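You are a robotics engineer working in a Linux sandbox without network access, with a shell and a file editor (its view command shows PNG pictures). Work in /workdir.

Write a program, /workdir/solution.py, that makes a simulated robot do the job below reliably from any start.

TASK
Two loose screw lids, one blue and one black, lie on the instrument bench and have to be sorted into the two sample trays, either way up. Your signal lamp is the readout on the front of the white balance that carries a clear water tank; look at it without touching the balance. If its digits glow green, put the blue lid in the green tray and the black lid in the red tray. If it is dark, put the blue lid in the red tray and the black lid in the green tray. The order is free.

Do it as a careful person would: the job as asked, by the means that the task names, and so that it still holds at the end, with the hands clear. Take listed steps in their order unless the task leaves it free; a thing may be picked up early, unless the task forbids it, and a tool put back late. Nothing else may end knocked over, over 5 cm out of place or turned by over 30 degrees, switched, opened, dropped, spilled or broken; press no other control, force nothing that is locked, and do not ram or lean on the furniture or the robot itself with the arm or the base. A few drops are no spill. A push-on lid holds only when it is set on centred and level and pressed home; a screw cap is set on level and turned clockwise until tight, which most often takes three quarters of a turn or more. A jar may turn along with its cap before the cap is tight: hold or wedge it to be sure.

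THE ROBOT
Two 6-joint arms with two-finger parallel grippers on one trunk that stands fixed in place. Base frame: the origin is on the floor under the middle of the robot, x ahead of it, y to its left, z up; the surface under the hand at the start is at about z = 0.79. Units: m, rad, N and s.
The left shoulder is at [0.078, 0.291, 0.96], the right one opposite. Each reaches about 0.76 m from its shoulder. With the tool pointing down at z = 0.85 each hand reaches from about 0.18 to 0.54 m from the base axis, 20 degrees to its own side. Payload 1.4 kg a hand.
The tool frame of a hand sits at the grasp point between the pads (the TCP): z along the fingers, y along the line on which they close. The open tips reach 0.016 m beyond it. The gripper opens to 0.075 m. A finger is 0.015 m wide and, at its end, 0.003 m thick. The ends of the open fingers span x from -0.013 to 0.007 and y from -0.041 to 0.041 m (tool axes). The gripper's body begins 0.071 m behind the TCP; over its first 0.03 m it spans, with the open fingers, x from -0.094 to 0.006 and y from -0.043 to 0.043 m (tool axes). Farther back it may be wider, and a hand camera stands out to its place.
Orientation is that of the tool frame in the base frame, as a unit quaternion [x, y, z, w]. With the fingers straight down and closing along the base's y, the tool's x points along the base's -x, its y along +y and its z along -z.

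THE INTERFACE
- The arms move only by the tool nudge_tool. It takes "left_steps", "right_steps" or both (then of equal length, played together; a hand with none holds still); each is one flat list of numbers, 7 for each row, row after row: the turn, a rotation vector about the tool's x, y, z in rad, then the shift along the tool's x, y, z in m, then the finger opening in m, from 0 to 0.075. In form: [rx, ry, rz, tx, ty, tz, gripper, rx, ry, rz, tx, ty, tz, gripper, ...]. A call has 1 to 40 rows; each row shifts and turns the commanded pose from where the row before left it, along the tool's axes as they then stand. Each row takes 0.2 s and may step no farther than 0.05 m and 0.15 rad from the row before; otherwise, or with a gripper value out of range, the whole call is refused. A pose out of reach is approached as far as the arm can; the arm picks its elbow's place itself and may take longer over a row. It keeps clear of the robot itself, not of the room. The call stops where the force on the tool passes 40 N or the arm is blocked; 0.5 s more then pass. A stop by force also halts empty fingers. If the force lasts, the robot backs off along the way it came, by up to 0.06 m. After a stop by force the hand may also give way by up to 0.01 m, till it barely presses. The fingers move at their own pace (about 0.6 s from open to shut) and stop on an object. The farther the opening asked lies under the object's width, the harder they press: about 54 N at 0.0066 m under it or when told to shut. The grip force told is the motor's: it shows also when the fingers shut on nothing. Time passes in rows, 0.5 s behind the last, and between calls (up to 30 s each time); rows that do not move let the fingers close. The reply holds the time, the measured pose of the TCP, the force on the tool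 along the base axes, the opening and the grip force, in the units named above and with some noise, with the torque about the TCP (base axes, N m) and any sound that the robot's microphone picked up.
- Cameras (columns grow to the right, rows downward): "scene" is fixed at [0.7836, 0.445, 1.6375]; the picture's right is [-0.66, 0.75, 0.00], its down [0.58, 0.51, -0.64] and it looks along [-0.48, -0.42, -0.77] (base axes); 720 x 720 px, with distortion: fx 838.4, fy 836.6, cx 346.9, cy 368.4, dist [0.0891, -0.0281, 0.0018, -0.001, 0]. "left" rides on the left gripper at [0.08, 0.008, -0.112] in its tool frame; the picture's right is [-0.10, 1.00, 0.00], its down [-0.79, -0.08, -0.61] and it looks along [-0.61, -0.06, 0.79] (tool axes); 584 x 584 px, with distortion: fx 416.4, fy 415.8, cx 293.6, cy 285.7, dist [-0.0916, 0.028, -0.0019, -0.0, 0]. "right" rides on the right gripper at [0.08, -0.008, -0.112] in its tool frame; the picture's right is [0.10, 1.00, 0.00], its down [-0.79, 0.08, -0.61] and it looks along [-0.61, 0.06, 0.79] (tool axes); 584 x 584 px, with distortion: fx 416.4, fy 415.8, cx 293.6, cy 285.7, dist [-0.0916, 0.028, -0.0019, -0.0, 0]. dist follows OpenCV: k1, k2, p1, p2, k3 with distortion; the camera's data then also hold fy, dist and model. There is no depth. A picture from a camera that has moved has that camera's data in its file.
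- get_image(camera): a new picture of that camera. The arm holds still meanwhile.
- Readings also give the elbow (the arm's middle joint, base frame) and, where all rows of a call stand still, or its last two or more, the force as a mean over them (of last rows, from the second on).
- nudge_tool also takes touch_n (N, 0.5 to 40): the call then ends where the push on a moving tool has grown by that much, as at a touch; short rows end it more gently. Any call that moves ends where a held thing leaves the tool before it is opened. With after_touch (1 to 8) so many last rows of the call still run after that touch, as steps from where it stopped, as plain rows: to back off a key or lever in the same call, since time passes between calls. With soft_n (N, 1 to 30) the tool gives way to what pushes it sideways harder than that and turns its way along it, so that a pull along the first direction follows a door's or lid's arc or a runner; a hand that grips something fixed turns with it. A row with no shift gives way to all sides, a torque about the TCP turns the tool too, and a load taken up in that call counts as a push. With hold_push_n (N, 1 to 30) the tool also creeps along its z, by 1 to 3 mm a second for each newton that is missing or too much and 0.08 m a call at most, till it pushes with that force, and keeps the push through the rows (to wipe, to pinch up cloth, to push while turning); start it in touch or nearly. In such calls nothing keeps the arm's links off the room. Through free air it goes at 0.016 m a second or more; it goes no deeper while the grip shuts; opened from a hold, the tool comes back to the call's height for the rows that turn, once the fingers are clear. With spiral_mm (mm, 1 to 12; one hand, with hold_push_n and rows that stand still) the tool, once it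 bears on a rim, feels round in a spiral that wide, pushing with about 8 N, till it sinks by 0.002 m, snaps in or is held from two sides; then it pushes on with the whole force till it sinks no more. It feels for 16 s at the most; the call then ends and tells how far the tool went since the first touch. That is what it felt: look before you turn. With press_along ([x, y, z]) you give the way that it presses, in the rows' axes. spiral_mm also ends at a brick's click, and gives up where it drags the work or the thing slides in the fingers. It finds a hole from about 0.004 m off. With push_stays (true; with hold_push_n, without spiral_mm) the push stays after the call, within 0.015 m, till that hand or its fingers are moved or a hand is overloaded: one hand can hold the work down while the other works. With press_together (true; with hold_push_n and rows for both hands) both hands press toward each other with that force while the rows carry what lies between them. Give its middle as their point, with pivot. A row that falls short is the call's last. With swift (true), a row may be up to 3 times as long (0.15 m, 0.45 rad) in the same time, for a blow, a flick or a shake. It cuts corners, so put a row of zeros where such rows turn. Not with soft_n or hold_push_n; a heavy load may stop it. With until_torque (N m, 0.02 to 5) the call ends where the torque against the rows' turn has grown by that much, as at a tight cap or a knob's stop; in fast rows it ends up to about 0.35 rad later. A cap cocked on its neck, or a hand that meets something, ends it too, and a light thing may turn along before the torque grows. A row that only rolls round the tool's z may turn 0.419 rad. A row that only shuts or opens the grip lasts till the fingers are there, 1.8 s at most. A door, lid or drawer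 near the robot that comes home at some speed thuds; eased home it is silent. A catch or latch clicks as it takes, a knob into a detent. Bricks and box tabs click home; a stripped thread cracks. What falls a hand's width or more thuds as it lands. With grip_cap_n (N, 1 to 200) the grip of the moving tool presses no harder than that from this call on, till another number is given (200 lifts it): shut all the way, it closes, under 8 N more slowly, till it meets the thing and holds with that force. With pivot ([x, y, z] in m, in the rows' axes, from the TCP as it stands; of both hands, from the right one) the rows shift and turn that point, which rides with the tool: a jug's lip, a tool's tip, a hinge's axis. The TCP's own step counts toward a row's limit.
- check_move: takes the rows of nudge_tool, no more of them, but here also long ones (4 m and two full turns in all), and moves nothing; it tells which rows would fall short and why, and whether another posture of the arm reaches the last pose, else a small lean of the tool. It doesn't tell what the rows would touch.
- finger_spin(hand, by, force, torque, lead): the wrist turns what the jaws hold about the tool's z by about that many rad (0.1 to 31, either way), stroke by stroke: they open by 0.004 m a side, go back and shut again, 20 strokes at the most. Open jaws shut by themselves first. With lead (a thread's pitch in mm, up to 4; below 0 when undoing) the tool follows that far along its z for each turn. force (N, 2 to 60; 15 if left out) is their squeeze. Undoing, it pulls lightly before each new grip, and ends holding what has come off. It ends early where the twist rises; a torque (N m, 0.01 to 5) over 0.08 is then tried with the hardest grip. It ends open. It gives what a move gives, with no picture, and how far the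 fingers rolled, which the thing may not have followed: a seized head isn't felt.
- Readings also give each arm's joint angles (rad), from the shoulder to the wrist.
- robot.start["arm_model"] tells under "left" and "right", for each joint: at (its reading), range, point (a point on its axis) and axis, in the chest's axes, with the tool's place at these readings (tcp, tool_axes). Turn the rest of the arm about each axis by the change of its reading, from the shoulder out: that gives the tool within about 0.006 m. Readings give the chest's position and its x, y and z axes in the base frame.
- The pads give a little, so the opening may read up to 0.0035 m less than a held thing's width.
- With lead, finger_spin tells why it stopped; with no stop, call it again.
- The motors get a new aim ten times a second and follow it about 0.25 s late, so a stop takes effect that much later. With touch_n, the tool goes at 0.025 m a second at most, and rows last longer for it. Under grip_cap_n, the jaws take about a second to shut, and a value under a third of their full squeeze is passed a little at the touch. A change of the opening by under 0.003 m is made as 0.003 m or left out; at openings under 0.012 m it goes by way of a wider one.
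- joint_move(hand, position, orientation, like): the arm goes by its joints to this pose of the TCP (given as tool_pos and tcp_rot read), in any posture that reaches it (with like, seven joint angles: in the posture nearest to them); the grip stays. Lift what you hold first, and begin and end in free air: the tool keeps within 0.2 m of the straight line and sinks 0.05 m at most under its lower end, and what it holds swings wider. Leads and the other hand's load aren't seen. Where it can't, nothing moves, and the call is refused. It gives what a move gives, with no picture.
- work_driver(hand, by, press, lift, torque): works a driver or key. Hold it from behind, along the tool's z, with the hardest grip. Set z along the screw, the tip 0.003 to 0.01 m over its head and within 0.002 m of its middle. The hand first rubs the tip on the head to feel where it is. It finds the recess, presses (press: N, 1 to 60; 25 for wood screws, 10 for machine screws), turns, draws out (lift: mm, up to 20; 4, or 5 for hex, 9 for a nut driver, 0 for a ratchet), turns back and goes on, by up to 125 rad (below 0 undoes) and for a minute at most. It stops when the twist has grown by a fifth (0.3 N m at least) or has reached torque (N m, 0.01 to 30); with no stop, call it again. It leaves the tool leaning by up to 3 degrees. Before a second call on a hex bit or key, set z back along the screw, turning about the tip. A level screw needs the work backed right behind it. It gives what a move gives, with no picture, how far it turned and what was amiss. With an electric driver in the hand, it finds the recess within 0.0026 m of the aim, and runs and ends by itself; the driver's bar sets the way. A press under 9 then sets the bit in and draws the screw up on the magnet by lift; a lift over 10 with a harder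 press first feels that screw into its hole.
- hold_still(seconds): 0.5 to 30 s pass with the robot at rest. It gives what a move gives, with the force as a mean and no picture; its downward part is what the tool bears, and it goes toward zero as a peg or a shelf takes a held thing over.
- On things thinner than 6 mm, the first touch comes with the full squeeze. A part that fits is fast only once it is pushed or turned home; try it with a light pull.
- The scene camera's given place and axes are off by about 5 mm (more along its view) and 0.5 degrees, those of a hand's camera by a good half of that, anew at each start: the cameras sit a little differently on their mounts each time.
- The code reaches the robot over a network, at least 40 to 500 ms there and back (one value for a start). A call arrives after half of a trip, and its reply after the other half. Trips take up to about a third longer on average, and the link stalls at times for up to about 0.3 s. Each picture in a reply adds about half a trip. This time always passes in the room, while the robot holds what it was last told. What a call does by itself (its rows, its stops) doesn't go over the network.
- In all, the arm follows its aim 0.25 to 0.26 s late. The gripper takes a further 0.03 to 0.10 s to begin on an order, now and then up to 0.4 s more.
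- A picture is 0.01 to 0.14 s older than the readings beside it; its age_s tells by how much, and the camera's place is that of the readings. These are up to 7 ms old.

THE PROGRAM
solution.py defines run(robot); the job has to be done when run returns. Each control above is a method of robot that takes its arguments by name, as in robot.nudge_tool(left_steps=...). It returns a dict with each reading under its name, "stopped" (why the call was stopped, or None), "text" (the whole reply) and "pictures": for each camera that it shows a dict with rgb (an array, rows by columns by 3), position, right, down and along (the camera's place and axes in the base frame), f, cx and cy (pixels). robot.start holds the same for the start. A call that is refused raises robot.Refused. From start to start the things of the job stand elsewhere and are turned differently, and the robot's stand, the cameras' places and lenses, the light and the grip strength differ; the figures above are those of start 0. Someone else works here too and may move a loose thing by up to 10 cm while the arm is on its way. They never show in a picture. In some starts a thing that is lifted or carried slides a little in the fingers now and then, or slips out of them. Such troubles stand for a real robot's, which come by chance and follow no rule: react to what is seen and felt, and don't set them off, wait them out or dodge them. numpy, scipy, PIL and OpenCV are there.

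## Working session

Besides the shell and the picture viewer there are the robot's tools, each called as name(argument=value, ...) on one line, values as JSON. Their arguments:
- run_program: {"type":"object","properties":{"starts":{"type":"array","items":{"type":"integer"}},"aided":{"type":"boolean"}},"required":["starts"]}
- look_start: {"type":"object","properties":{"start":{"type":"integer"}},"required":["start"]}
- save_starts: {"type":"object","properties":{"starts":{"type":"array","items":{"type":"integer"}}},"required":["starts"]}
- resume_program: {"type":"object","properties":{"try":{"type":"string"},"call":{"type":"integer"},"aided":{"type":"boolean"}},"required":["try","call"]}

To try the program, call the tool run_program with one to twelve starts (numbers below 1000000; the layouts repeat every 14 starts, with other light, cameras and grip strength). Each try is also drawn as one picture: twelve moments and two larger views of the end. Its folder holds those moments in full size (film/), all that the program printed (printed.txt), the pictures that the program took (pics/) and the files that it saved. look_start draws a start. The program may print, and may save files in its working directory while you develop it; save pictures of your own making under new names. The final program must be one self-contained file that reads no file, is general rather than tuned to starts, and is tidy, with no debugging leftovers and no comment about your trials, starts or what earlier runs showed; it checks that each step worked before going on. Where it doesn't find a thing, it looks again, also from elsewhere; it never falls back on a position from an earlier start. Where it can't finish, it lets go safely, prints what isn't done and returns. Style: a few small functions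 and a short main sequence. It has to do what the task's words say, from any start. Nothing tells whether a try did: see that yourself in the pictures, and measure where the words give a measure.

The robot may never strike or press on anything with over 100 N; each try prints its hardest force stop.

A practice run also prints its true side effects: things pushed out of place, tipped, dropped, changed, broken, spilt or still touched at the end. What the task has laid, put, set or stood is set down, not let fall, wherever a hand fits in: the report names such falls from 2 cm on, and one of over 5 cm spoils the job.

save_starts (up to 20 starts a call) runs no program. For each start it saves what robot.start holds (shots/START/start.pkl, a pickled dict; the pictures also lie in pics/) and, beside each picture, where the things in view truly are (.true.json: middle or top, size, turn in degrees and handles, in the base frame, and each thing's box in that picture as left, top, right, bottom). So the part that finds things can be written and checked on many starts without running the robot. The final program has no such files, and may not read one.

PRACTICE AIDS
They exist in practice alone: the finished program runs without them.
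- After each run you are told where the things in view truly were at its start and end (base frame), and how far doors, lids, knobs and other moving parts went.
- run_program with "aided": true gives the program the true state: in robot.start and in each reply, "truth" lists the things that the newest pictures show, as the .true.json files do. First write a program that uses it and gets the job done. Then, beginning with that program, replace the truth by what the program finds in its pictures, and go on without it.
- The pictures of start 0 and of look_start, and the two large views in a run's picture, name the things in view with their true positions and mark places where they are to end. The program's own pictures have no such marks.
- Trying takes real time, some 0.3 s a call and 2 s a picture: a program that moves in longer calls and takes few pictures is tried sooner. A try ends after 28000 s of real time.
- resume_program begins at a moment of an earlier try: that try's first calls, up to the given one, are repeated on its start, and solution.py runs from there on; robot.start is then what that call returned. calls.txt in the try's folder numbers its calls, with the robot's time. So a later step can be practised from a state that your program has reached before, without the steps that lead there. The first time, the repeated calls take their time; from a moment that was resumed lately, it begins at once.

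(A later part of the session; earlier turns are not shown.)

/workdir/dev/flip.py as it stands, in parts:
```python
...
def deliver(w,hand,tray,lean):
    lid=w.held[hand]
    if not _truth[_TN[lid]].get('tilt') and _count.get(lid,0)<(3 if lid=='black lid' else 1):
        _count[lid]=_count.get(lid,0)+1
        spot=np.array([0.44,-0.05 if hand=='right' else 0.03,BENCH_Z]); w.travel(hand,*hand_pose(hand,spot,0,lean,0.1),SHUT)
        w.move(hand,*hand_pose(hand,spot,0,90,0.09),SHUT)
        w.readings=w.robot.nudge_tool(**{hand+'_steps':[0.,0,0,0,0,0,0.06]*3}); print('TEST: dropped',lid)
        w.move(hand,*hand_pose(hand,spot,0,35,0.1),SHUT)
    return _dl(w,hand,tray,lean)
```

```bash
cd /workdir; sed -n 298,408p dev/main.py
```

```text
    wrist = position + rotation.apply(WRIST)
    return np.hypot(apart(wrist.T, ARM_BASE[hand]) - SHOULDER_OUT, wrist[..., 2] - SHOULDER_Z)


def within_reach(hand, position, rotation):
    """The pose, with the fingers leant outward by as much as the arm needs to reach it with ease."""
    way = position[:2] - ARM_BASE[hand]
    axis = np.array([way[1], -way[0], 0]) / np.linalg.norm(way)
    for angle in np.radians(np.arange(21)):
        leant = Rotation.from_rotvec(angle * axis) * rotation
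        if arm_stretch(hand, position, leant) < WRIST_REACH - 0.008:
            break
    return position, leant


def best_plan(hand, spots, balls, obstacles, usual_lean):
    """The easiest pose with room over one of the spots. Its cost is inf if there is none."""
    options = grid(np.arange(len(spots)), np.arange(-90, 91, 15), np.arange(0, 51, 5))
    spot, yaw, lean = spots[options[:, 0]], options[:, 1], options[:, 2]
    position, rotation = hand_pose(hand, spot, yaw, lean)
    stretch = arm_stretch(hand, position, rotation)
    centres = position[:, None] + balls[0] @ rotation.as_matrix().transpose(0, 2, 1)
    cost = (10 * crowding(obstacles, centres, balls[1]) + 5 * apart(spot.T, spots.mean(0))
            + (yaw / 45) ** 2 + ((lean - usual_lean) / 30) ** 2 + (np.maximum(lean - 35, 0) / 7) ** 2
            + 0.5 * ramp(stretch, 0.47, WRIST_REACH))
    cost[(stretch > WRIST_REACH) | (stretch < 0.13) | (cost > 10 * TOUCH)] = np.inf
    best = cost.argmin()
    return Plan(cost[best], spot[best], yaw[best], lean[best])


def way_between(start, end, level, bend):
    """Points of a way no lower than a level. A bend makes its sideways part near the robot."""
    start, end = (np.array([*point[:2], max(point[2], level)]) for point in (start, end))
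    near, far = (start, end) if start[0] < end[0] else (end, start)
    middle = (start + end + bend * (far - near) * [-1, 1, 0]) / 2
    return np.r_[np.linspace(start, middle, 9), np.linspace(middle, end, 9)[1:]]


def spots_round(place, half, z):
    """A rectangle of points round a place, at the level z."""
    flat = grid(*(np.arange(-h, h + 0.001, 0.01) for h in half)) @ [1, 1j] * np.exp(1j * place[3])
    return np.c_[place[0] + flat.real, place[1] + flat.imag, np.full(len(flat), z)]


# ---------------------------------------------------------------- moving and looking

class Worker:
    """The robot, with its latest readings and the places where it last saw things."""

    def __init__(self, robot):
        self.robot = robot
        self.readings = robot.start
        self.places = {"arm mount": np.array([0, 0, BENCH_Z, 0])}
        self.held = {hand: None for hand in ARM_BASE}
        self.fallen = set()  # lids that have left the fingers and are yet to be taken up again
        self.missed = []  # (name, place) where a close look did not find the thing

    def pose(self, hand):
        return (np.array(self.readings[hand + "_tool_pos"]),
                Rotation.from_quat(self.readings[hand + "_tcp_rot"]))

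    def width(self, hand):
        return np.clip(self.readings[hand + "_width"], SHUT, OPEN)

    def view(self, camera):
        return View(self.robot.get_image(camera=camera), camera)

    def obstacles(self, but=None):
        return {name: place for name, place in self.places.items() if name != but}

    def send(self, hand, rows, **options):
        """Play rows, and check that a lid which should be held still is."""
        steps = [float(value) for row in rows for value in row]
        try:
            self.readings = self.robot.nudge_tool(**{hand + "_steps": steps}, **options)
        except self.robot.Refused as refusal:
            raise Setback(f"a move was refused: {refusal}") from refusal
        lid = self.held[hand]
        if lid and self.width(hand) < 0.008:
            self.held[hand] = None
            self.fallen.add(lid)
            raise Setback(f"the {lid} is not between the fingers")

    def set_fingers(self, hand, opening):
        self.send(hand, [[0] * 6 + [opening]] * 3, grip_cap_n=GRIP_N)

    def move(self, hand, position, rotation, opening, step=0.03):
        """Go straight to a pose."""
        here, turned = self.pose(hand)
        shift, turn = position - here, (turned.inv() * rotation).as_rotvec()
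        count = int(min(40, 1 + max(np.linalg.norm(shift) / step, np.linalg.norm(turn) / 0.12)))
        axes = (turned * Rotation.from_rotvec(turn * k / count) for k in range(count))
        self.send(hand, [[*turn / count, *a.inv().apply(shift / count), opening] for a in axes])
        if self.readings["stopped"]:
            self.send(hand, [[0] * 6 + [opening]] * 3)
            raise Setback(f"the {hand} arm was stopped on its way")

    def settle(self, hand, position, rotation, opening, within=0.005):
        """Go to a pose in free air, and make up for what the soft joints leave short."""
        position, rotation = within_reach(hand, position, rotation)
        for _ in range(3):
            here, turned = self.pose(hand)
            if np.linalg.norm(position - here) < within and (turned.inv() * rotation).magnitude() < 0.04:
                break
            self.move(hand, position, rotation, opening)

    def travel(self, hand, position, rotation, opening):
        """Go to a pose by the lowest and straightest way that is clear of what has been seen."""
        here, turned = self.pose(hand)
        turn = (turned.inv() * rotation).as_rotvec()
        turns = turned * Rotation.from_rotvec(np.linspace(0, 1, 17)[:, None] * turn)
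```

```bash
cd /workdir; cat runs/014_start38/log.txt | cut -c1-170 | sed -E 's/ +/ /g' | grep -vE "^ #" | head -90; ls shots | head -3; cat shots/0/pics/*scene*.true.json 2>/dev/null | head -c 1500 || true; ls shots/0
```

```text
 readout (True, array([ 0.5453, -0.2959, 0.79 , 0.0127]))
 readout None
 readout None
 readout (True, array([ 0.545 , -0.2959, 0.79 , 0.015 ]))
 readout None
 readout None
 readout (True, array([ 0.545 , -0.2959, 0.79 , 0.015 ]))
 readout None
 readout None
The readout glows.
 note blue lid [ 0.407 -0.169] err mm [7 1 0]; black lid [ 0.396 -0.039] err mm [6 1 0]; green tray [ 0.591 -0.084] err mm [6 1 0]; red tray [0.373 0.151] err mm [ 3 -1 
 note blue lid [ 0.407 -0.168] err mm [7 2 0]; black lid [ 0.396 -0.039] err mm [6 1 0]; green tray [ 0.59 -0.084] err mm [5 1 0]; red tray [0.373 0.152] err mm [3 0 0]
 plan left 77 cost 3.21 [ 0.5813 -0.0798 0.794 ] yaw 15 lean 40
 plan left 1 cost 0.00 [ 0.407 -0.1685 0.79 ] yaw 0 lean 35
 plan right 77 cost 0.62 [ 0.5994 -0.0882 0.794 ] yaw -15 lean 30
 plan right 1 cost 0.00 [ 0.407 -0.1685 0.79 ] yaw 0 lean 30
 plan right 1 cost 0.00 [ 0.407 -0.1685 0.79 ] yaw 0 lean 30
 look right blue lid 10 [ 0.4036 -0.1591 0.8047 0. ] err mm [ 4 11 15] rel [ -6. 9. -68.]
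 look right blue lid 2 [ 0.4021 -0.1585 0.8038 0. ] err mm [ 2 11 14] rel [ -3. 1. -59.]
 lower -> -3.4 mm xy err [-0. 0.]
 look right blue lid 6 [ 0.3967 -0.1597 0.8026 0. ] err mm [-3 10 13] rel [ -5. -1. -10.]
 plan right 1 cost 1.20 [ 0.5231 -0.1114 0.83 ] yaw 45 lean 25
 look right green tray 8 [ 0.5878 -0.0768 0.8158 1.0887] err mm [ 3 8 26] rel [ 65. 33. -99.]
 look right black lid None [ 0.396 -0.0391 0.79 0. ] err mm [6 1 0] rel [-127. 71. -125.]
 plan right 77 cost 0.35 [ 0.5967 -0.0814 0.794 ] yaw -15 lean 35
 lower -> 15.8 mm xy err [3. 1.]
 plan right 1 cost 1.74 [ 0.5205 -0.1053 0.83 ] yaw 45 lean 25
 look right green tray 2 [ 0.5863 -0.0772 0.8166 1.0872] err mm [ 1 8 27] rel [ 67. 29. -97.]
 look right black lid None [ 0.396 -0.0391 0.79 0. ] err mm [6 1 0] rel [-123. 67. -123.]
 plan right 77 cost 0.36 [ 0.5952 -0.0818 0.794 ] yaw -15 lean 35
 lower -> 16.6 mm xy err [3. 2.]
 plan right 1 cost 1.95 [ 0.5204 -0.1051 0.83 ] yaw 45 lean 25
 look right green tray 10 [ 0.5938 -0.0712 0.8122 1.0832] err mm [10 15 22] rel [ 73. 33. -101.]
 look right black lid None [ 0.396 -0.0391 0.79 0. ] err mm [6 1 0] rel [-124. 65. -123.]
 plan right 77 cost 0.37 [ 0.6026 -0.0758 0.794 ] yaw -15 lean 35
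 lower -> 16.2 mm xy err [2. 1.]
 plan left 1 cost 0.00 [0.4705 0.0146 0.83 ] yaw 0 lean 25
 plan right 1 cost 1.95 [ 0.5196 -0.103 0.83 ] yaw 45 lean 30
 look left blue lid 15 [ 0.5997 -0.0853 0.7705 0. ] err mm [ 2 3 -23] rel [ 131. -101. -142.]
 look left green tray 114 [ 0.4923 -0.0203 0.8143 2.7362] err mm [-93 65 24] rel [ 24. -36. -98.]
 in tray blue lid False edge 39 dz -44
 note blue lid [ 0.603 -0.087] err mm [ 5 1 -4]; black lid [ 0.396 -0.039] err mm [6 1 0]; green tray [ 0.59 -0.084] err mm [5 1 0]; red tray [0.373 0.151] err mm [ 3 
 note blue lid [ 0.603 -0.087] err mm [ 5 1 -4]; black lid [ 0.396 -0.039] err mm [6 1 0]; green tray [ 0.591 -0.084] err mm [6 1 0]; red tray [0.373 0.151] err mm [ 3 
 plan left 77 cost 0.00 [0.373 0.1507 0.794 ] yaw 0 lean 15
 plan left 1 cost 0.00 [ 0.3962 -0.0391 0.79 ] yaw 0 lean 15
 plan right 77 cost 0.73 [0.3515 0.1298 0.794 ] yaw -15 lean 20
 plan right 1 cost 0.00 [ 0.3962 -0.0391 0.79 ] yaw 0 lean 20
 plan left 1 cost 0.00 [ 0.3962 -0.0391 0.79 ] yaw 0 lean 15
 look left black lid 14 [ 0.3869 -0.0283 0.7895 0. ] err mm [-3 12 0] rel [ -8. 9. -77.]
 look left black lid 6 [ 0.3916 -0.0316 0.7817 0. ] err mm [ 2 8 -8] rel [ 6. -2. -65.]
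 lower -> 5.5 mm xy err [-0. -0.]
 look left black lid 6 [ 0.397 -0.035 0.7798 0. ] err mm [ 7 5 -10] rel [ 6. -3. -18.]
 plan left 1 cost 0.89 [0.3098 0.1808 0.83 ] yaw 30 lean 15
 look left red tray 10 [0.366 0.158 0.776 0.802] err mm [ -4 6 -14] rel [ 57. -23. -137.]
 look left blue lid None [ 0.6033 -0.0872 0.79 0. ] err mm [ 5 1 -4] rel [ 295. -268. -123.]
 plan left 77 cost 0.00 [0.366 0.158 0.794] yaw 0 lean 15
 lower -> 0.8 mm xy err [ 2. -2.]
 plan left 1 cost 1.06 [0.3025 0.1875 0.83 ] yaw 30 lean 15
 plan right 1 cost 2.19 [0.3271 0.0998 0.83 ] yaw 60 lean 30
 look left black lid 3 [0.3676 0.1555 0.777 0. ] err mm [ -1 4 -17] rel [ 66. -32. -133.]
 look left red tray 5 [0.3701 0.1548 0.7735 0.8021] err mm [ -3 5 -17] rel [ 69. -33. -137.]
 in tray black lid True edge -63 dz 4
 note blue lid [ 0.603 -0.087] err mm [ 5 1 -4]; black lid [0.371 0.148] err mm [ 2 -3 -4]; green tray [ 0.59 -0.084] err mm [5 1 0]; red tray [0.376 0.15 ] err mm [3 
The blue lid is in the green tray.
The black lid is in the red tray.
0
1
10
{"time_s": 0.0, "things": [{"name": "cap", "centre": [0.4, -0.07, 0.803], "size": [0.047, 0.047, 0.026], "yaw": -90.0, "tilt": 0, "foot_top_z": [0.79, 0.816], "box": [216, 375, 256, 417]}, {"name": "tray pass", "top": [0.599, 0.042, 0.794], "size": [0.164, 0.124], "yaw": -71.0}, {"name": "lid", "centre": [0.39, 0.06, 0.798], "size": [0.042, 0.042, 0.016], "yaw": -90.0, "tilt": 0, "foot_top_z": [0.79, 0.806], "box": [302, 433, 338, 470]}, {"name": "tray hold", "top": [0.403, 0.312, 0.794], "size": [0.164, 0.124], "yaw": 82.0}, {"name": "sample tray", "centre": [0.403, 0.312, 0.807], "size": [0.17, 0.13, 0.035], "yaw": 82.0, "tilt": 0, "foot_top_z": [0.79, 0.825], "box": [393, 493, 597, 695]}, {"name": "density balance enter button", "centre": [0.536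, -0.318, 0.839], "handles": [[0.534, -0.318, 0.843]], "moves": "slides", "axis": [0.44, 0.0, -0.9], "now": -0.0, "shut_open": [0.0, 0.003], "box": [7, 336, 18, 344]}, {"name": "density balance zero button", "centre": [0.536, -0.288, 0.839], "handles": [[0.534, -0.288, 0.843]], "moves": "slides", "axis": [0.44, 0.0, -0.9], "now": -0.0, "shut_open": [0.0, 0.003], "box": [23, 349, 33, 356]}, {"name": "cleaner bottle", "centre": [0.578, 0.258, 0.874], "size": [0.084, 0.084, 0.168], "yaw": 26.0, "tilt": 0, "foot_top_z": [0.79, 0.958], "box": [293, 598, 389, 732]}, {"name": "density balance power button", "centre": [0.536, -0.262, 0.839], "handles": [[0.534, -0.262, 0.843]], "moves": "slides", "axis": [0.44, 0.0, -0.9], "now": -0.0, "shupics
start.pkl
```

```bash
cd /workdir; sed -i "s/if not _truth\[_TN\[lid\]\].get('tilt') and/if abs(_truth[_TN[lid]].get('tilt') or 0)<45 and/" dev/flip.py; cat dev/flip.py; cat dev/main.py dev/hook.py dev/flip.py > solution.py
```

```text
# test of the recovery: each lid is let go tilted till it lands another way up
_count={}; _dl=deliver
def deliver(w,hand,tray,lean):
    lid=w.held[hand]
    if abs(_truth[_TN[lid]].get('tilt') or 0)<45 and _count.get(lid,0)<(3 if lid=='black lid' else 1):
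        _count[lid]=_count.get(lid,0)+1
        spot=np.array([0.44,-0.05 if hand=='right' else 0.03,BENCH_Z]); w.travel(hand,*hand_pose(hand,spot,0,lean,0.1),SHUT)
        w.move(hand,*hand_pose(hand,spot,0,90,0.09),SHUT)
        w.readings=w.robot.nudge_tool(**{hand+'_steps':[0.,0,0,0,0,0,0.06]*3}); print('TEST: dropped',lid)
        w.move(hand,*hand_pose(hand,spot,0,35,0.1),SHUT)
    return _dl(w,hand,tray,lean)
```

run_program(starts=[34,36,38,41], aided=true)

```text
start 34: the program ran to its end; ended at 188 s after 135 calls; force stops 0; side effects: none; picture: runs/015_start34/film.png
truly, at the start (base frame, m): cap middle [0.45, -0.07, 0.803], turned -90.0 degrees; tray pass top [0.663, -0.012, 0.794], turned 128.0 degrees; lid middle [0.44, 0.06, 0.798], turned -90.0 degrees; tray hold top [0.467, 0.277, 0.794], turned -116.0 degrees; sample tray middle [0.467, 0.277, 0.807], turned -116.0 degrees; density balance enter button middle [0.586, -0.318, 0.839], slid to -0.0 (shut 0.0, open 0.003); density balance zero button middle [0.586, -0.288, 0.839], slid to -0.0 (shut 0.0, open 0.003); density balance power button middle [0.586, -0.262, 0.839], slid to -0.0 (shut 0.0, open 0.003); fifth instrument bench drawer middle [0.471, 0.145, 0.619], slid to 0.0 (shut 0.0, open 0.36); sixth instrument bench drawer middle [0.471, -0.265, 0.619], slid to 0.0 (shut 0.0, open 0.36); cleaner bottle middle [0.655, 0.358, 0.874], turned -88.0 degrees
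truly, at the end (base frame, m): cap middle [0.656, -0.005, 0.807], turned 123.0 degrees; tray pass top [0.666, -0.011, 0.794], turned 128.0 degrees; lid middle [0.466, 0.286, 0.802], turned -130.0 degrees; tray hold top [0.467, 0.277, 0.794], turned -116.0 degrees; sample tray middle [0.467, 0.277, 0.807], turned -116.0 degrees; density balance enter button middle [0.586, -0.318, 0.839], slid to -0.0 (shut 0.0, open 0.003); density balance zero button middle [0.586, -0.288, 0.839], slid to -0.0 (shut 0.0, open 0.003); density balance power button middle [0.586, -0.262, 0.839], slid to -0.0 (shut 0.0, open 0.003); hard rubber durometer lever middle [0.636, 0.48, 1.097], turned to 0.5 degrees (shut 0.0, open 70.0); cleaner bottle middle [0.655, 0.358, 0.874], turned -88.0 degrees; hard rubber durometer head middle [0.615, 0.54, 1.13], slid to 0.0003 (shut 0.0, open 0.036); sixth instrument bench drawer middle [0.471, -0.265, 0.619], slid to 0.0 (shut 0.0, open 0.36)
truly, parts that move: density balance enter button slides from 0 (shut) to 3 (open) mm: -0 at the start, -0 to -0 on the way, -0 at the end; density balance zero button slides from 0 (shut) to 3 (open) mm: -0 at the start, -0 to -0 on the way, -0 at the end; density balance power button slides from 0 (shut) to 3 (open) mm: -0 at the start, -0 to -0 on the way, -0 at the end; fifth instrument bench drawer slides from 0 (shut) to 360 (open) mm: 0 at the start, 0 to 0 on the way, 0 at the end; sixth instrument bench drawer slides from 0 (shut) to 360 (open) mm: 0 at the start, 0 to 0 on the way, 0 at the end; hard rubber durometer power button slides from 0 (shut) to 3 (open) mm: -0 at the start, -0 to -0 on the way, -0 at the end; hard rubber durometer lever turns from 0 (shut) to 70 (open) degrees: 0.5 at the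 start, 0.5 to 0.5 on the way, 0.5 at the end; hard rubber durometer head slides from 0 (shut) to 36 (open) mm: 0.3 at the start, 0.3 to 0.3 on the way, 0.3 at the end
The readout glows.
TEST: dropped blue lid
Trying again: the blue lid is not between the fingers
Trying again: the blue lid is not between the fingers
TEST: dropped black lid
Trying again: the black lid is not between the fingers
The blue lid is in the green tray.
The black lid is in the red tray.

start 36: the program ran to its end; ended at 170 s after 134 calls; force stops 0; side effects: tray hold was pushed out of place; picture: runs/015_start36/film.png
truly, at the start (base frame, m): cap middle [0.4, -0.12, 0.803], turned -90.0 degrees; tray pass top [0.663, -0.03, 0.794], turned 156.0 degrees; lid middle [0.39, 0.01, 0.798], turned -90.0 degrees; tray hold top [0.41, 0.182, 0.794], turned 94.0 degrees; sample tray middle [0.41, 0.182, 0.807], turned 94.0 degrees; density balance power button middle [0.536, -0.312, 0.839], slid to -0.0 (shut 0.0, open 0.003); cleaner bottle middle [0.577, 0.236, 0.874], turned 46.0 degrees; density balance zero button middle [0.536, -0.338, 0.839], slid to -0.0 (shut 0.0, open 0.003); density balance enter button middle [0.536, -0.368, 0.839], slid to -0.0 (shut 0.0, open 0.003); fifth instrument bench drawer middle [0.421, 0.095, 0.619], slid to 0.0 (shut 0.0, open 0.36); water tank middle [0.66, -0.29, 0.897], turned -90.0 degrees; density balance middle [0.645, -0.29, 0.893], turned -90.0 degrees; sixth instrument bench drawer middle [0.421, -0.315, 0.619], slid to 0.0 (shut 0.0, open 0.36); sample tray middle [0.663, -0.03, 0.807], turned 156.0 degrees; hard rubber durometer power button middle [0.55, 0.432, 0.837], slid to -0.0 (shut 0.0, open 0.003);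 gauge block middle [0.68, 0.24, 0.795], turned -90.0 degrees
truly, at the end (base frame, m): cap middle [0.657, -0.014, 0.807], turned -87.0 degrees; tray pass top [0.664, -0.03, 0.794], turned 156.0 degrees; lid middle [0.506, 0.148, 0.798], turned -118.0 degrees; tray hold top [0.457, 0.246, 0.796], turned 132.0 degrees; sample tray middle [0.457, 0.246, 0.809], turned 132.0 degrees; density balance power button middle [0.536, -0.312, 0.839], slid to -0.0 (shut 0.0, open 0.003); density balance zero button middle [0.536, -0.338, 0.839], slid to -0.0 (shut 0.0, open 0.003); density balance enter button middle [0.536, -0.368, 0.839], slid to -0.0 (shut 0.0, open 0.003); hard rubber durometer lever middle [0.586, 0.43, 1.097], turned to 0.5 degrees (shut 0.0, open 70.0); hard rubber durometer power button middle [0.55, 0.432, 0.837], slid to -0.0 (shut 0.0, open 0.003); hard rubber durometer head middle [0.565, 0.49, 1.13], slid to 0.0003 (shut 0.0, open 0.036); cleaner bottle middle [0.596, 0.247, 0.874], turned 46.0 degrees; water tank middle [0.66, -0.29, 0.897], turned -90.0 degrees; hard rubber durometer middle [0.6, 0.49, 0.955], turned -90.0 degrees; sixth instrument bench drawer middle [0.421, -0.315, 0.619], slid to 0.0 (shut 0.0, open 0.36); density balance middle [0.645, -0.29, 0.893], turned -90.0 degrees
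truly, parts that move: density balance power button slides from 0 (shut) to 3 (open) mm: -0 at the start, -0 to -0 on the way, -0 at the end; density balance zero button slides from 0 (shut) to 3 (open) mm: -0 at the start, -0 to -0 on the way, -0 at the end; density balance enter button slides from 0 (shut) to 3 (open) mm: -0 at the start, -0 to -0 on the way, -0 at the end; fifth instrument bench drawer slides from 0 (shut) to 360 (open) mm: 0 at the start, 0 to 0 on the way, 0 at the end; sixth instrument bench drawer slides from 0 (shut) to 360 (open) mm: 0 at the start, 0 to 0 on the way, 0 at the end; hard rubber durometer power button slides from 0 (shut) to 3 (open) mm: -0 at the start, -0 to -0 on the way, -0 at the end; hard rubber durometer lever turns from 0 (shut) to 70 (open) degrees: 0.5 at the start, 0.5 to 0.5 on the way, 0.5 at the end; hard rubber durometer head slides from 0 (shut) to 36 (open) mm: 0.3 at the start, 0.3 to 0.3 on the way, 0.3 at the end
The readout glows.
TEST: dropped blue lid
Trying again: the blue lid is not between the fingers
TEST: dropped black lid
Trying again: the black lid is not between the fingers
The blue lid is in the green tray.
The black lid is in the red tray.

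start 38: the program ran to its end; ended at 729 s after 517 calls; force stops 1, the hardest at 40 N; side effects: tray hold was pushed out of place; picture: runs/015_start38/film.png
truly, at the start (base frame, m): cap middle [0.4, -0.17, 0.803], turned -90.0 degrees; tray pass top [0.585, -0.085, 0.794], turned -115.0 degrees; lid middle [0.39, -0.04, 0.798], turned -90.0 degrees; tray hold top [0.37, 0.152, 0.794], turned 43.0 degrees; sample tray middle [0.37, 0.152, 0.807], turned 43.0 degrees; density balance power button middle [0.536, -0.362, 0.839], slid to -0.0 (shut 0.0, open 0.003); sample tray middle [0.585, -0.085, 0.807], turned -115.0 degrees; density balance zero button middle [0.536, -0.388, 0.839], slid to -0.0 (shut 0.0, open 0.003); density balance enter button middle [0.536, -0.418, 0.839], slid to -0.0 (shut 0.0, open 0.003); fifth instrument bench drawer middle [0.421, 0.045, 0.619], slid to 0.0 (shut 0.0, open 0.36); water tank middle [0.66, -0.34, 0.897], turned -90.0 degrees; density balance middle [0.645, -0.34, 0.893], turned -90.0 degrees; sixth instrument bench drawer middle [0.421, -0.365, 0.619], slid to 0.0 (shut 0.0, open 0.36)
truly, at the end (base frame, m): cap middle [0.651, -0.089, 0.807], turned -108.0 degrees; tray pass top [0.621, -0.105, 0.794], turned -123.0 degrees; lid middle [0.448, -0.108, 0.802], turned 118.0 degrees; tray hold top [0.426, -0.115, 0.794], turned -134.0 degrees; density balance power button middle [0.536, -0.362, 0.839], slid to -0.0 (shut 0.0, open 0.003); sample tray middle [0.426, -0.115, 0.807], turned -134.0 degrees; density balance zero button middle [0.536, -0.388, 0.839], slid to -0.0 (shut 0.0, open 0.003); hard rubber durometer lever middle [0.586, 0.38, 1.097], turned to 0.5 degrees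 (shut 0.0, open 70.0); density balance enter button middle [0.536, -0.418, 0.839], slid to -0.0 (shut 0.0, open 0.003); hard rubber durometer head middle [0.565, 0.44, 1.13], slid to 0.0003 (shut 0.0, open 0.036); hard rubber durometer power button middle [0.55, 0.382, 0.837], slid to -0.0 (shut 0.0, open 0.003); hard rubber durometer middle [0.6, 0.44, 0.955], turned -90.0 degrees; water tank middle [0.66, -0.34, 0.897], turned -90.0 degrees; density balance middle [0.645, -0.34, 0.893], turned -90.0 degrees; sixth instrument bench drawer middle [0.421, -0.365, 0.619], slid to 0.0 (shut 0.0, open 0.36); cleaner bottle middle [0.684, 0.281, 0.874], turned 22.0 degrees
truly, parts that move: density balance power button slides from 0 (shut) to 3 (open) mm: -0 at the start, -0 to -0 on the way, -0 at the end; density balance zero button slides from 0 (shut) to 3 (open) mm: -0 at the start, -0 to -0 on the way, -0 at the end; density balance enter button slides from 0 (shut) to 3 (open) mm: -0 at the start, -0 to -0 on the way, -0 at the end; fifth instrument bench drawer slides from 0 (shut) to 360 (open) mm: 0 at the start, 0 to 0 on the way, 0 at the end; sixth instrument bench drawer slides from 0 (shut) to 360 (open) mm: 0 at the start, 0 to 0 on the way, 0 at the end; hard rubber durometer lever turns from 0 (shut) to 70 (open) degrees: 0.5 at the start, 0.5 to 0.5 on the way, 0.5 at the end; hard rubber durometer head slides from 0 (shut) to 36 (open) mm: 0.3 at the start, 0.3 to 0.3 on the way, 0.3 at the end; hard rubber durometer power button slides from 0 (shut) to 3 (open) mm: -0 at the start, -0 to -0 on the way, -0 at the end
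The readout glows.
Trying again: the right arm was stopped on its way
TEST: dropped black lid
Trying again: the black lid is not between the fingers
Trying again: the black lid is not where it was seen
Trying again: the black lid is not where it was seen
Trying again: the left hand has no room or reach for the next step
Trying again: the left hand has no room or reach for the next step
Trying again: the left hand has no room or reach for the next step
Trying again: could not find the red tray
The blue lid is in the green tray.
The black lid is in the red tray.

start 41: the program ran to its end; ended at 501 s after 327 calls; force stops 0; side effects: spirit bottle/cap was dropped, not set down; picture: runs/015_start41/film.png
truly, at the start (base frame, m): cap middle [0.45, -0.12, 0.803], turned -90.0 degrees; tray pass top [0.667, -0.035, 0.794], turned 174.0 degrees; lid middle [0.44, 0.01, 0.798], turned -90.0 degrees; tray hold top [0.394, 0.159, 0.794], turned 56.0 degrees; sample tray middle [0.394, 0.159, 0.807], turned 56.0 degrees; cleaner bottle middle [0.583, 0.328, 0.874], turned -9.0 degrees; density balance enter button middle [0.586, -0.368, 0.839], slid to -0.0 (shut 0.0, open 0.003); density balance zero button middle [0.586, -0.338, 0.839], slid to -0.0 (shut 0.0, open 0.003); density balance power button middle [0.586, -0.312, 0.839], slid to -0.0 (shut 0.0, open 0.003); fifth instrument bench drawer middle [0.471, 0.095, 0.619], slid to 0.0 (shut 0.0, open 0.36); sample tray middle [0.667, -0.035, 0.807], turned 174.0 degrees
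truly, at the end (base frame, m): cap middle [0.658, -0.025, 0.807], turned -41.0 degrees; tray pass top [0.669, -0.034, 0.794], turned 174.0 degrees; lid middle [0.38, 0.094, 0.815], turned 148.0 degrees; tray hold top [0.392, 0.157, 0.794], turned 57.0 degrees; sample tray middle [0.392, 0.157, 0.807], turned 57.0 degrees; cleaner bottle middle [0.583, 0.328, 0.874], turned -9.0 degrees; density balance power button middle [0.586, -0.312, 0.839], slid to -0.0 (shut 0.0, open 0.003); density balance zero button middle [0.586, -0.338, 0.839], slid to -0.0 (shut 0.0, open 0.003); density balance enter button middle [0.586, -0.368, 0.839], slid to -0.0 (shut 0.0, open 0.003); hard rubber durometer lever middle [0.636, 0.43, 1.097], turned to 0.5 degrees (shut 0.0, open 70.0); hard rubber durometer head middle [0.615, 0.49, 1.13], slid to 0.0003 (shut 0.0, open 0.036); sixth instrument bench drawer middle [0.471, -0.315, 0.619], slid to 0.0 (shut 0.0, open 0.36); hard rubber durometer middle [0.65, 0.49, 0.955], turned -90.0 degrees; water tank middle [0.71, -0.29, 0.897], turned -90.0 degrees
truly, parts that move: density balance enter button slides from 0 (shut) to 3 (open) mm: -0 at the start, -0 to -0 on the way, -0 at the end; density balance zero button slides from 0 (shut) to 3 (open) mm: -0 at the start, -0 to -0 on the way, -0 at the end; density balance power button slides from 0 (shut) to 3 (open) mm: -0 at the start, -0 to -0 on the way, -0 at the end; fifth instrument bench drawer slides from 0 (shut) to 360 (open) mm: 0 at the start, 0 to 0 on the way, 0 at the end; sixth instrument bench drawer slides from 0 (shut) to 360 (open) mm: 0 at the start, 0 to 0 on the way, 0 at the end; hard rubber durometer lever turns from 0 (shut) to 70 (open) degrees: 0.5 at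 the start, 0.5 to 0.5 on the way, 0.5 at the end; hard rubber durometer head slides from 0 (shut) to 36 (open) mm: 0.3 at the start, 0.3 to 0.3 on the way, 0.3 at the end; hard rubber durometer power button slides from 0 (shut) to 3 (open) mm: -0 at the start, -0 to -0 on the way, -0 at the end
The readout glows.
TEST: dropped blue lid
Trying again: the blue lid is not between the fingers
TEST: dropped black lid
Trying again: the black lid is not between the fingers
Trying again: the black lid is not where it was seen
Trying again: the black lid is not where it was seen
Trying again: no hand can get at the black lid
Trying again: could not find the black lid
Trying again: no hand can get at the black lid
Trying again: the black lid is not where it was seen
Trying again: no hand can get at the black lid
Trying again: the black lid is not where it was seen
Trying again: could not find the black lid
The blue lid is in the green tray.
Not done: the black lid is not in the red tray.
```

```bash
cd /workdir; cat runs/015_start38/log.txt | cut -c1-190 | sed -E 's/ +/ /g' | sed -n 12,100p
```

```text
 readout None
 readout None
The readout glows.
 note blue lid [ 0.407 -0.169] err mm [7 1 0]; black lid [ 0.396 -0.039] err mm [6 1 0]; green tray [ 0.591 -0.084] err mm [6 1 0]; red tray [0.373 0.151] err mm [ 3 -1 0]
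 #11 t=15.6 left rows=4 [0.2854, 0.3034, 1.0201] lean 25 w 0.0 g 46.2 F [1.8, 1.0, 1.3] 
 #12 t=17.2 right rows=4 [0.2862, -0.304, 1.0188] lean 25 w 0.0 g 46.0 F [2.0, -2.2, 1.6] 
 note blue lid [ 0.407 -0.168] err mm [7 2 0]; black lid [ 0.396 -0.039] err mm [6 1 0]; green tray [ 0.591 -0.084] err mm [6 1 0]; red tray [0.373 0.152] err mm [3 0 0]; bottle [0.63 0.28]
 plan left 77 cost 3.24 [ 0.5815 -0.0801 0.794 ] yaw 15 lean 40
 plan left 1 cost 0.00 [ 0.407 -0.1685 0.79 ] yaw 0 lean 35
 plan right 77 cost 0.63 [ 0.5996 -0.0885 0.794 ] yaw -15 lean 30
 plan right 1 cost 0.00 [ 0.407 -0.1685 0.79 ] yaw 0 lean 30
 plan right 1 cost 0.00 [ 0.407 -0.1685 0.79 ] yaw 0 lean 30
 #16 t=24.5 right rows=8 [0.3946, -0.1733, 0.8747] lean 30 w 0.075 g 0.0 F [-0.9, -2.1, -0.4] 
 #17 t=25.6 right rows=1 [0.4045, -0.1706, 0.8792] lean 31 w 0.075 g 0.2 F [-0.4, 0.7, 1.3] 
 look right blue lid 10 [ 0.4038 -0.1585 0.8041 0. ] err mm [ 4 11 14] rel [ -7. 10. -70.]
 #19 t=26.9 right rows=1 [0.4009, -0.1604, 0.8706] lean 30 w 0.075 g 0.1 F [0.0, -0.5, 3.1] 
 #20 t=27.9 right rows=1 [0.3991, -0.1612, 0.8677] lean 30 w 0.075 g 0.1 F [1.9, -0.7, 1.7] 
 look right blue lid 2 [ 0.4019 -0.1574 0.8038 0. ] err mm [ 2 13 14] rel [ -3. 1. -58.]
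 #22 t=30.2 right rows=5 [0.3957, -0.1608, 0.8318] lean 30 w 0.075 g 0.1 F [-2.3, -2.7, 2.7] 
 #23 t=31.3 right rows=2 [0.3963, -0.1593, 0.8252] lean 30 w 0.075 g 0.1 F [-1.0, -1.5, 1.5] 
 #24 t=32.4 right rows=2 [0.3958, -0.1597, 0.8194] lean 30 w 0.075 g 0.1 F [2.1, -0.2, 3.0] 
 #25 t=33.6 right rows=2 [0.3958, -0.1591, 0.8178] lean 30 w 0.0749 g 0.1 F [1.2, -1.4, 6.9] 
 #26 t=34.5 right rows=1 [0.3959, -0.1592, 0.8181] lean 30 w 0.0749 g 0.1 F [0.3, -0.2, 4.2] 
 lower -> -3.4 mm xy err [0. 1.]
 look right blue lid 6 [ 0.3967 -0.1597 0.8025 0. ] err mm [-3 10 13] rel [ -5. -3. -10.]
 #28 t=37.8 right rows=3 [0.3954, -0.1572, 0.8181] lean 30 w 0.0459 g 23.2 F [-0.4, -2.0, 3.3] 
 #29 t=39.6 right rows=5 [0.391, -0.16, 0.8746] lean 29 w 0.0455 g 21.1 F [-1.1, -0.7, -3.0] 
 #30 t=41.1 right rows=4 [0.4351, -0.0564, 0.9182] lean 31 w 0.0455 g 21.6 F [-5.0, -4.8, -2.5] 
 #31 t=42.0 right rows=1 [0.4326, -0.0537, 0.9056] lean 30 w 0.0455 g 20.9 F [1.1, -0.7, 2.1] 
 #32 t=44.7 right rows=9 [0.438, -0.0493, 0.8898] lean 83 w 0.0455 g 20.8 F [0.0, -0.6, -0.1] stopped in row 9 (right hand): the force on the tool passed its limit at 40 N (the readings are
 #33 t=46.0 right rows=3 [0.438, -0.0492, 0.8898] lean 83 w 0.0455 g 20.6 F [-0.2, 0.6, -1.7] 
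Trying again: the right arm was stopped on its way
 plan right 1 cost 0.00 [ 0.3289 -0.0479 0.83 ] yaw 0 lean 25
 #34 t=48.6 right rows=9 [0.3247, -0.0548, 0.9174] lean 25 w 0.0455 g 20.6 F [-3.1, -5.2, -2.4] 
 look right black lid None [ 0.396 -0.0392 0.79 0. ] err mm [6 1 0] rel [ 67. 11. -121.]
 plan right 222 cost 0.30 [ 0.33 -0.05 0.79] yaw 0 lean 15
 #36 t=50.7 right rows=2 [0.3276, -0.0535, 0.8767] lean 15 w 0.0455 g 20.7 F [-4.5, -3.2, -1.3] 
 #37 t=53.0 right rows=8 [0.3273, -0.0497, 0.8237] lean 15 w 0.0455 g 21.0 F [-0.4, -2.0, 1.2] 
 #38 t=54.1 right rows=2 [0.3271, -0.0516, 0.8194] lean 15 w 0.0455 g 21.1 F [2.5, 2.4, 4.7] 
 #39 t=55.3 right rows=2 [0.3277, -0.0526, 0.819] lean 16 w 0.0455 g 20.5 F [1.5, 1.8, 6.9] 
 #40 t=56.4 right rows=2 [0.327, -0.0524, 0.8176] lean 16 w 0.0455 g 21.3 F [1.1, 1.7, 9.6] 
 #41 t=57.4 right rows=1 [0.3275, -0.0529, 0.8186] lean 16 w 0.0454 g 20.7 F [0.9, 1.8, 4.3] 
 lower -> 10.3 mm xy err [1. 0.]
 #42 t=59.0 right rows=3 [0.3248, -0.0546, 0.8154] lean 15 w 0.0603 g 0.2 F [-0.6, 0.1, 1.3] 
 #43 t=60.7 right rows=5 [0.3203, -0.0598, 0.8745] lean 13 w 0.0603 g 0.0 F [0.4, 0.0, -2.7] 
 #44 t=64.0 right rows=10 [0.2841, -0.3006, 1.0151] lean 26 w 0.0 g 46.1 F [-2.1, 3.2, -4.4] 
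 note blue lid [ 0.336 -0.072] err mm [6 1 0]; black lid [ 0.393 -0.04 ] err mm [3 0 0]; green tray [ 0.59 -0.084] err mm [5 1 0]; red tray [0.373 0.152] err mm [3 0 0]; bottle [0.63 0.28
 plan left 77 cost 3.26 [ 0.5812 -0.0798 0.794 ] yaw 15 lean 40
 plan left 1 cost 1.27 [ 0.3363 -0.0723 0.79 ] yaw 45 lean 20
 plan right 77 cost 0.63 [ 0.5993 -0.0883 0.794 ] yaw -15 lean 30
 plan right 1 cost 0.00 [ 0.3363 -0.0723 0.79 ] yaw 0 lean 30
 plan right 1 cost 0.00 [ 0.3363 -0.0723 0.79 ] yaw 0 lean 30
 #48 t=70.6 right rows=9 [0.3299, -0.0802, 0.8823] lean 30 w 0.0748 g 0.0 F [-3.6, -3.9, 0.5] 
 #49 t=71.5 right rows=1 [0.332, -0.0781, 0.8765] lean 30 w 0.0748 g 0.1 F [-2.0, -3.7, -0.6] 
 look right blue lid 20 [ 0.3282 -0.0539 0.8069 0. ] err mm [-2 19 17] rel [ -9. 20. -64.]
 plan right 1 cost 0.00 [ 0.3282 -0.0539 0.8069] yaw 0 lean 30
 #51 t=72.9 right rows=1 [0.3256, -0.0585, 0.8915] lean 30 w 0.0748 g 0.0 F [-1.1, -2.1, -2.0] 
 look right blue lid 3 [ 0.3286 -0.0506 0.8064 0. ] err mm [-1 22 16] rel [ -2. 3. -80.]
 #53 t=74.3 right rows=1 [0.3286, -0.0529, 0.8791] lean 31 w 0.0748 g 0.0 F [0.9, 0.0, 2.9] 
 #54 t=75.3 right rows=1 [0.3215, -0.0545, 0.8671] lean 30 w 0.0748 g 0.0 F [-1.4, -1.4, 1.2] 
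 look right blue lid 3 [ 0.3256 -0.0524 0.8054 0. ] err mm [-4 21 15] rel [ -1. -2. -56.]
 #56 t=77.5 right rows=5 [0.3193, -0.0559, 0.8339] lean 30 w 0.0748 g 0.0 F [1.4, 0.6, 2.0] 
 #57 t=78.6 right rows=2 [0.3186, -0.0578, 0.8246] lean 29 w 0.0748 g 0.1 F [0.5, 0.8, 0.3] 
 #58 t=79.8 right rows=2 [0.3221, -0.055, 0.8211] lean 31 w 0.0748 g 0.0 F [-3.2, -1.6, 2.7] 
 #59 t=81.0 right rows=2 [0.3227, -0.0555, 0.8198] lean 31 w 0.0746 g 0.1 F [-2.0, -1.6, 5.5] 
 #60 t=81.9 right rows=1 [0.3227, -0.0553, 0.8204] lean 31 w 0.0748 g 0.4 F [-0.1, -0.1, -0.8] 
 lower -> -2.9 mm xy err [2. 2.]
 look right blue lid 6 [ 0.3228 -0.0578 0.8049 0. ] err mm [-7 15 15] rel [ -5. -7. -10.]
 #62 t=83.7 right rows=3 [0.3169, -0.0625, 0.8287] lean 29 w 0.0748 g 0.1 F [1.6, 1.9, -2.2] 
 #63 t=84.8 right rows=2 [0.3178, -0.0632, 0.8268] lean 30 w 0.0748 g 0.1 F [0.3, 0.8, 0.8] 
 #64 t=86.0 right rows=2 [0.3191, -0.0616, 0.8232] lean 30 w 0.0748 g 0.1 F [-0.3, 0.3, 1.9] 
 #65 t=87.1 right rows=2 [0.3183, -0.0622, 0.82] lean 30 w 0.0746 g 0.2 F [0.6, -0.3, 6.0] 
 #66 t=88.3 right rows=2 [0.3179, -0.062, 0.8192] lean 30 w 0.0745 g 0.0 F [-1.3, -1.0, 9.8] 
 #67 t=89.2 right rows=1 [0.3179, -0.0621, 0.8207] lean 30 w 0.0748 g 0.0 F [3.4, 2.4, -1.3] 
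 lower -> -3.0 mm xy err [-0. 0.]
 look right blue lid 1 [ 0.3222 -0.0574 0.8056 0. ] err mm [-8 16 16] rel [ -1. 0. -10.]
 #69 t=92.4 right rows=3 [0.3165, -0.0637, 0.8202] lean 30 w 0.0463 g 20.8 F [2.3, 2.6, 0.2] 
 #70 t=94.1 right rows=5 [0.3144, -0.0656, 0.8794] lean 29 w 0.0463 g 20.9 F [1.0, 0.0, -3.0] 
 plan right 1 cost 1.26 [ 0.5231 -0.1114 0.83 ] yaw 45 lean 25
 #71 t=96.5 right rows=8 [0.5189, -0.1145, 0.9267] lean 26 w 0.0463 g 20.7 F [-11.7, -3.8, -3.1] 
 #72 t=97.4 right rows=1 [0.5231, -0.1174, 0.9223] lean 26 w 0.0463 g 21.2 F [4.1, 2.9, 2.7] 
 #73 t=98.4 right rows=1 [0.5207, -0.1178, 0.9162] lean 25 w 0.0463 g 20.7 F [-0.1, 0.0, 1.9] 
 look right green tray 10 [ 0.5943 -0.0744 0.8084 1.0922] err mm [ 9 11 18] rel [ 71. 38. -102.]
 look right black lid None [ 0.3933 -0.0403 0.79 0. ] err mm [3 0 0] rel [-130. 72. -120.]
 plan right 77 cost 0.35 [ 0.6032 -0.079 0.794 ] yaw -15 lean 35
 #75 t=102.0 right rows=9 [0.5975, -0.0841, 0.8767] lean 35 w 0.0462 g 20.4 F [-12.5, -6.3, -1.5] 
 #76 t=102.9 right rows=1 [0.597, -0.0804, 0.8786] lean 35 w 0.0462 g 20.6 F [-9.3, -4.6, -0.7] 
 #77 t=105.0 right rows=7 [0.5967, -0.0787, 0.8309] lean 35 w 0.0462 g 19.6 F [-2.2, -2.4, 2.3] 
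 #78 t=106.2 right rows=2 [0.5968, -0.0789, 0.8266] lean 35 w 0.0462 g 20.6 F [-4.0, -1.8, 3.5] 
```

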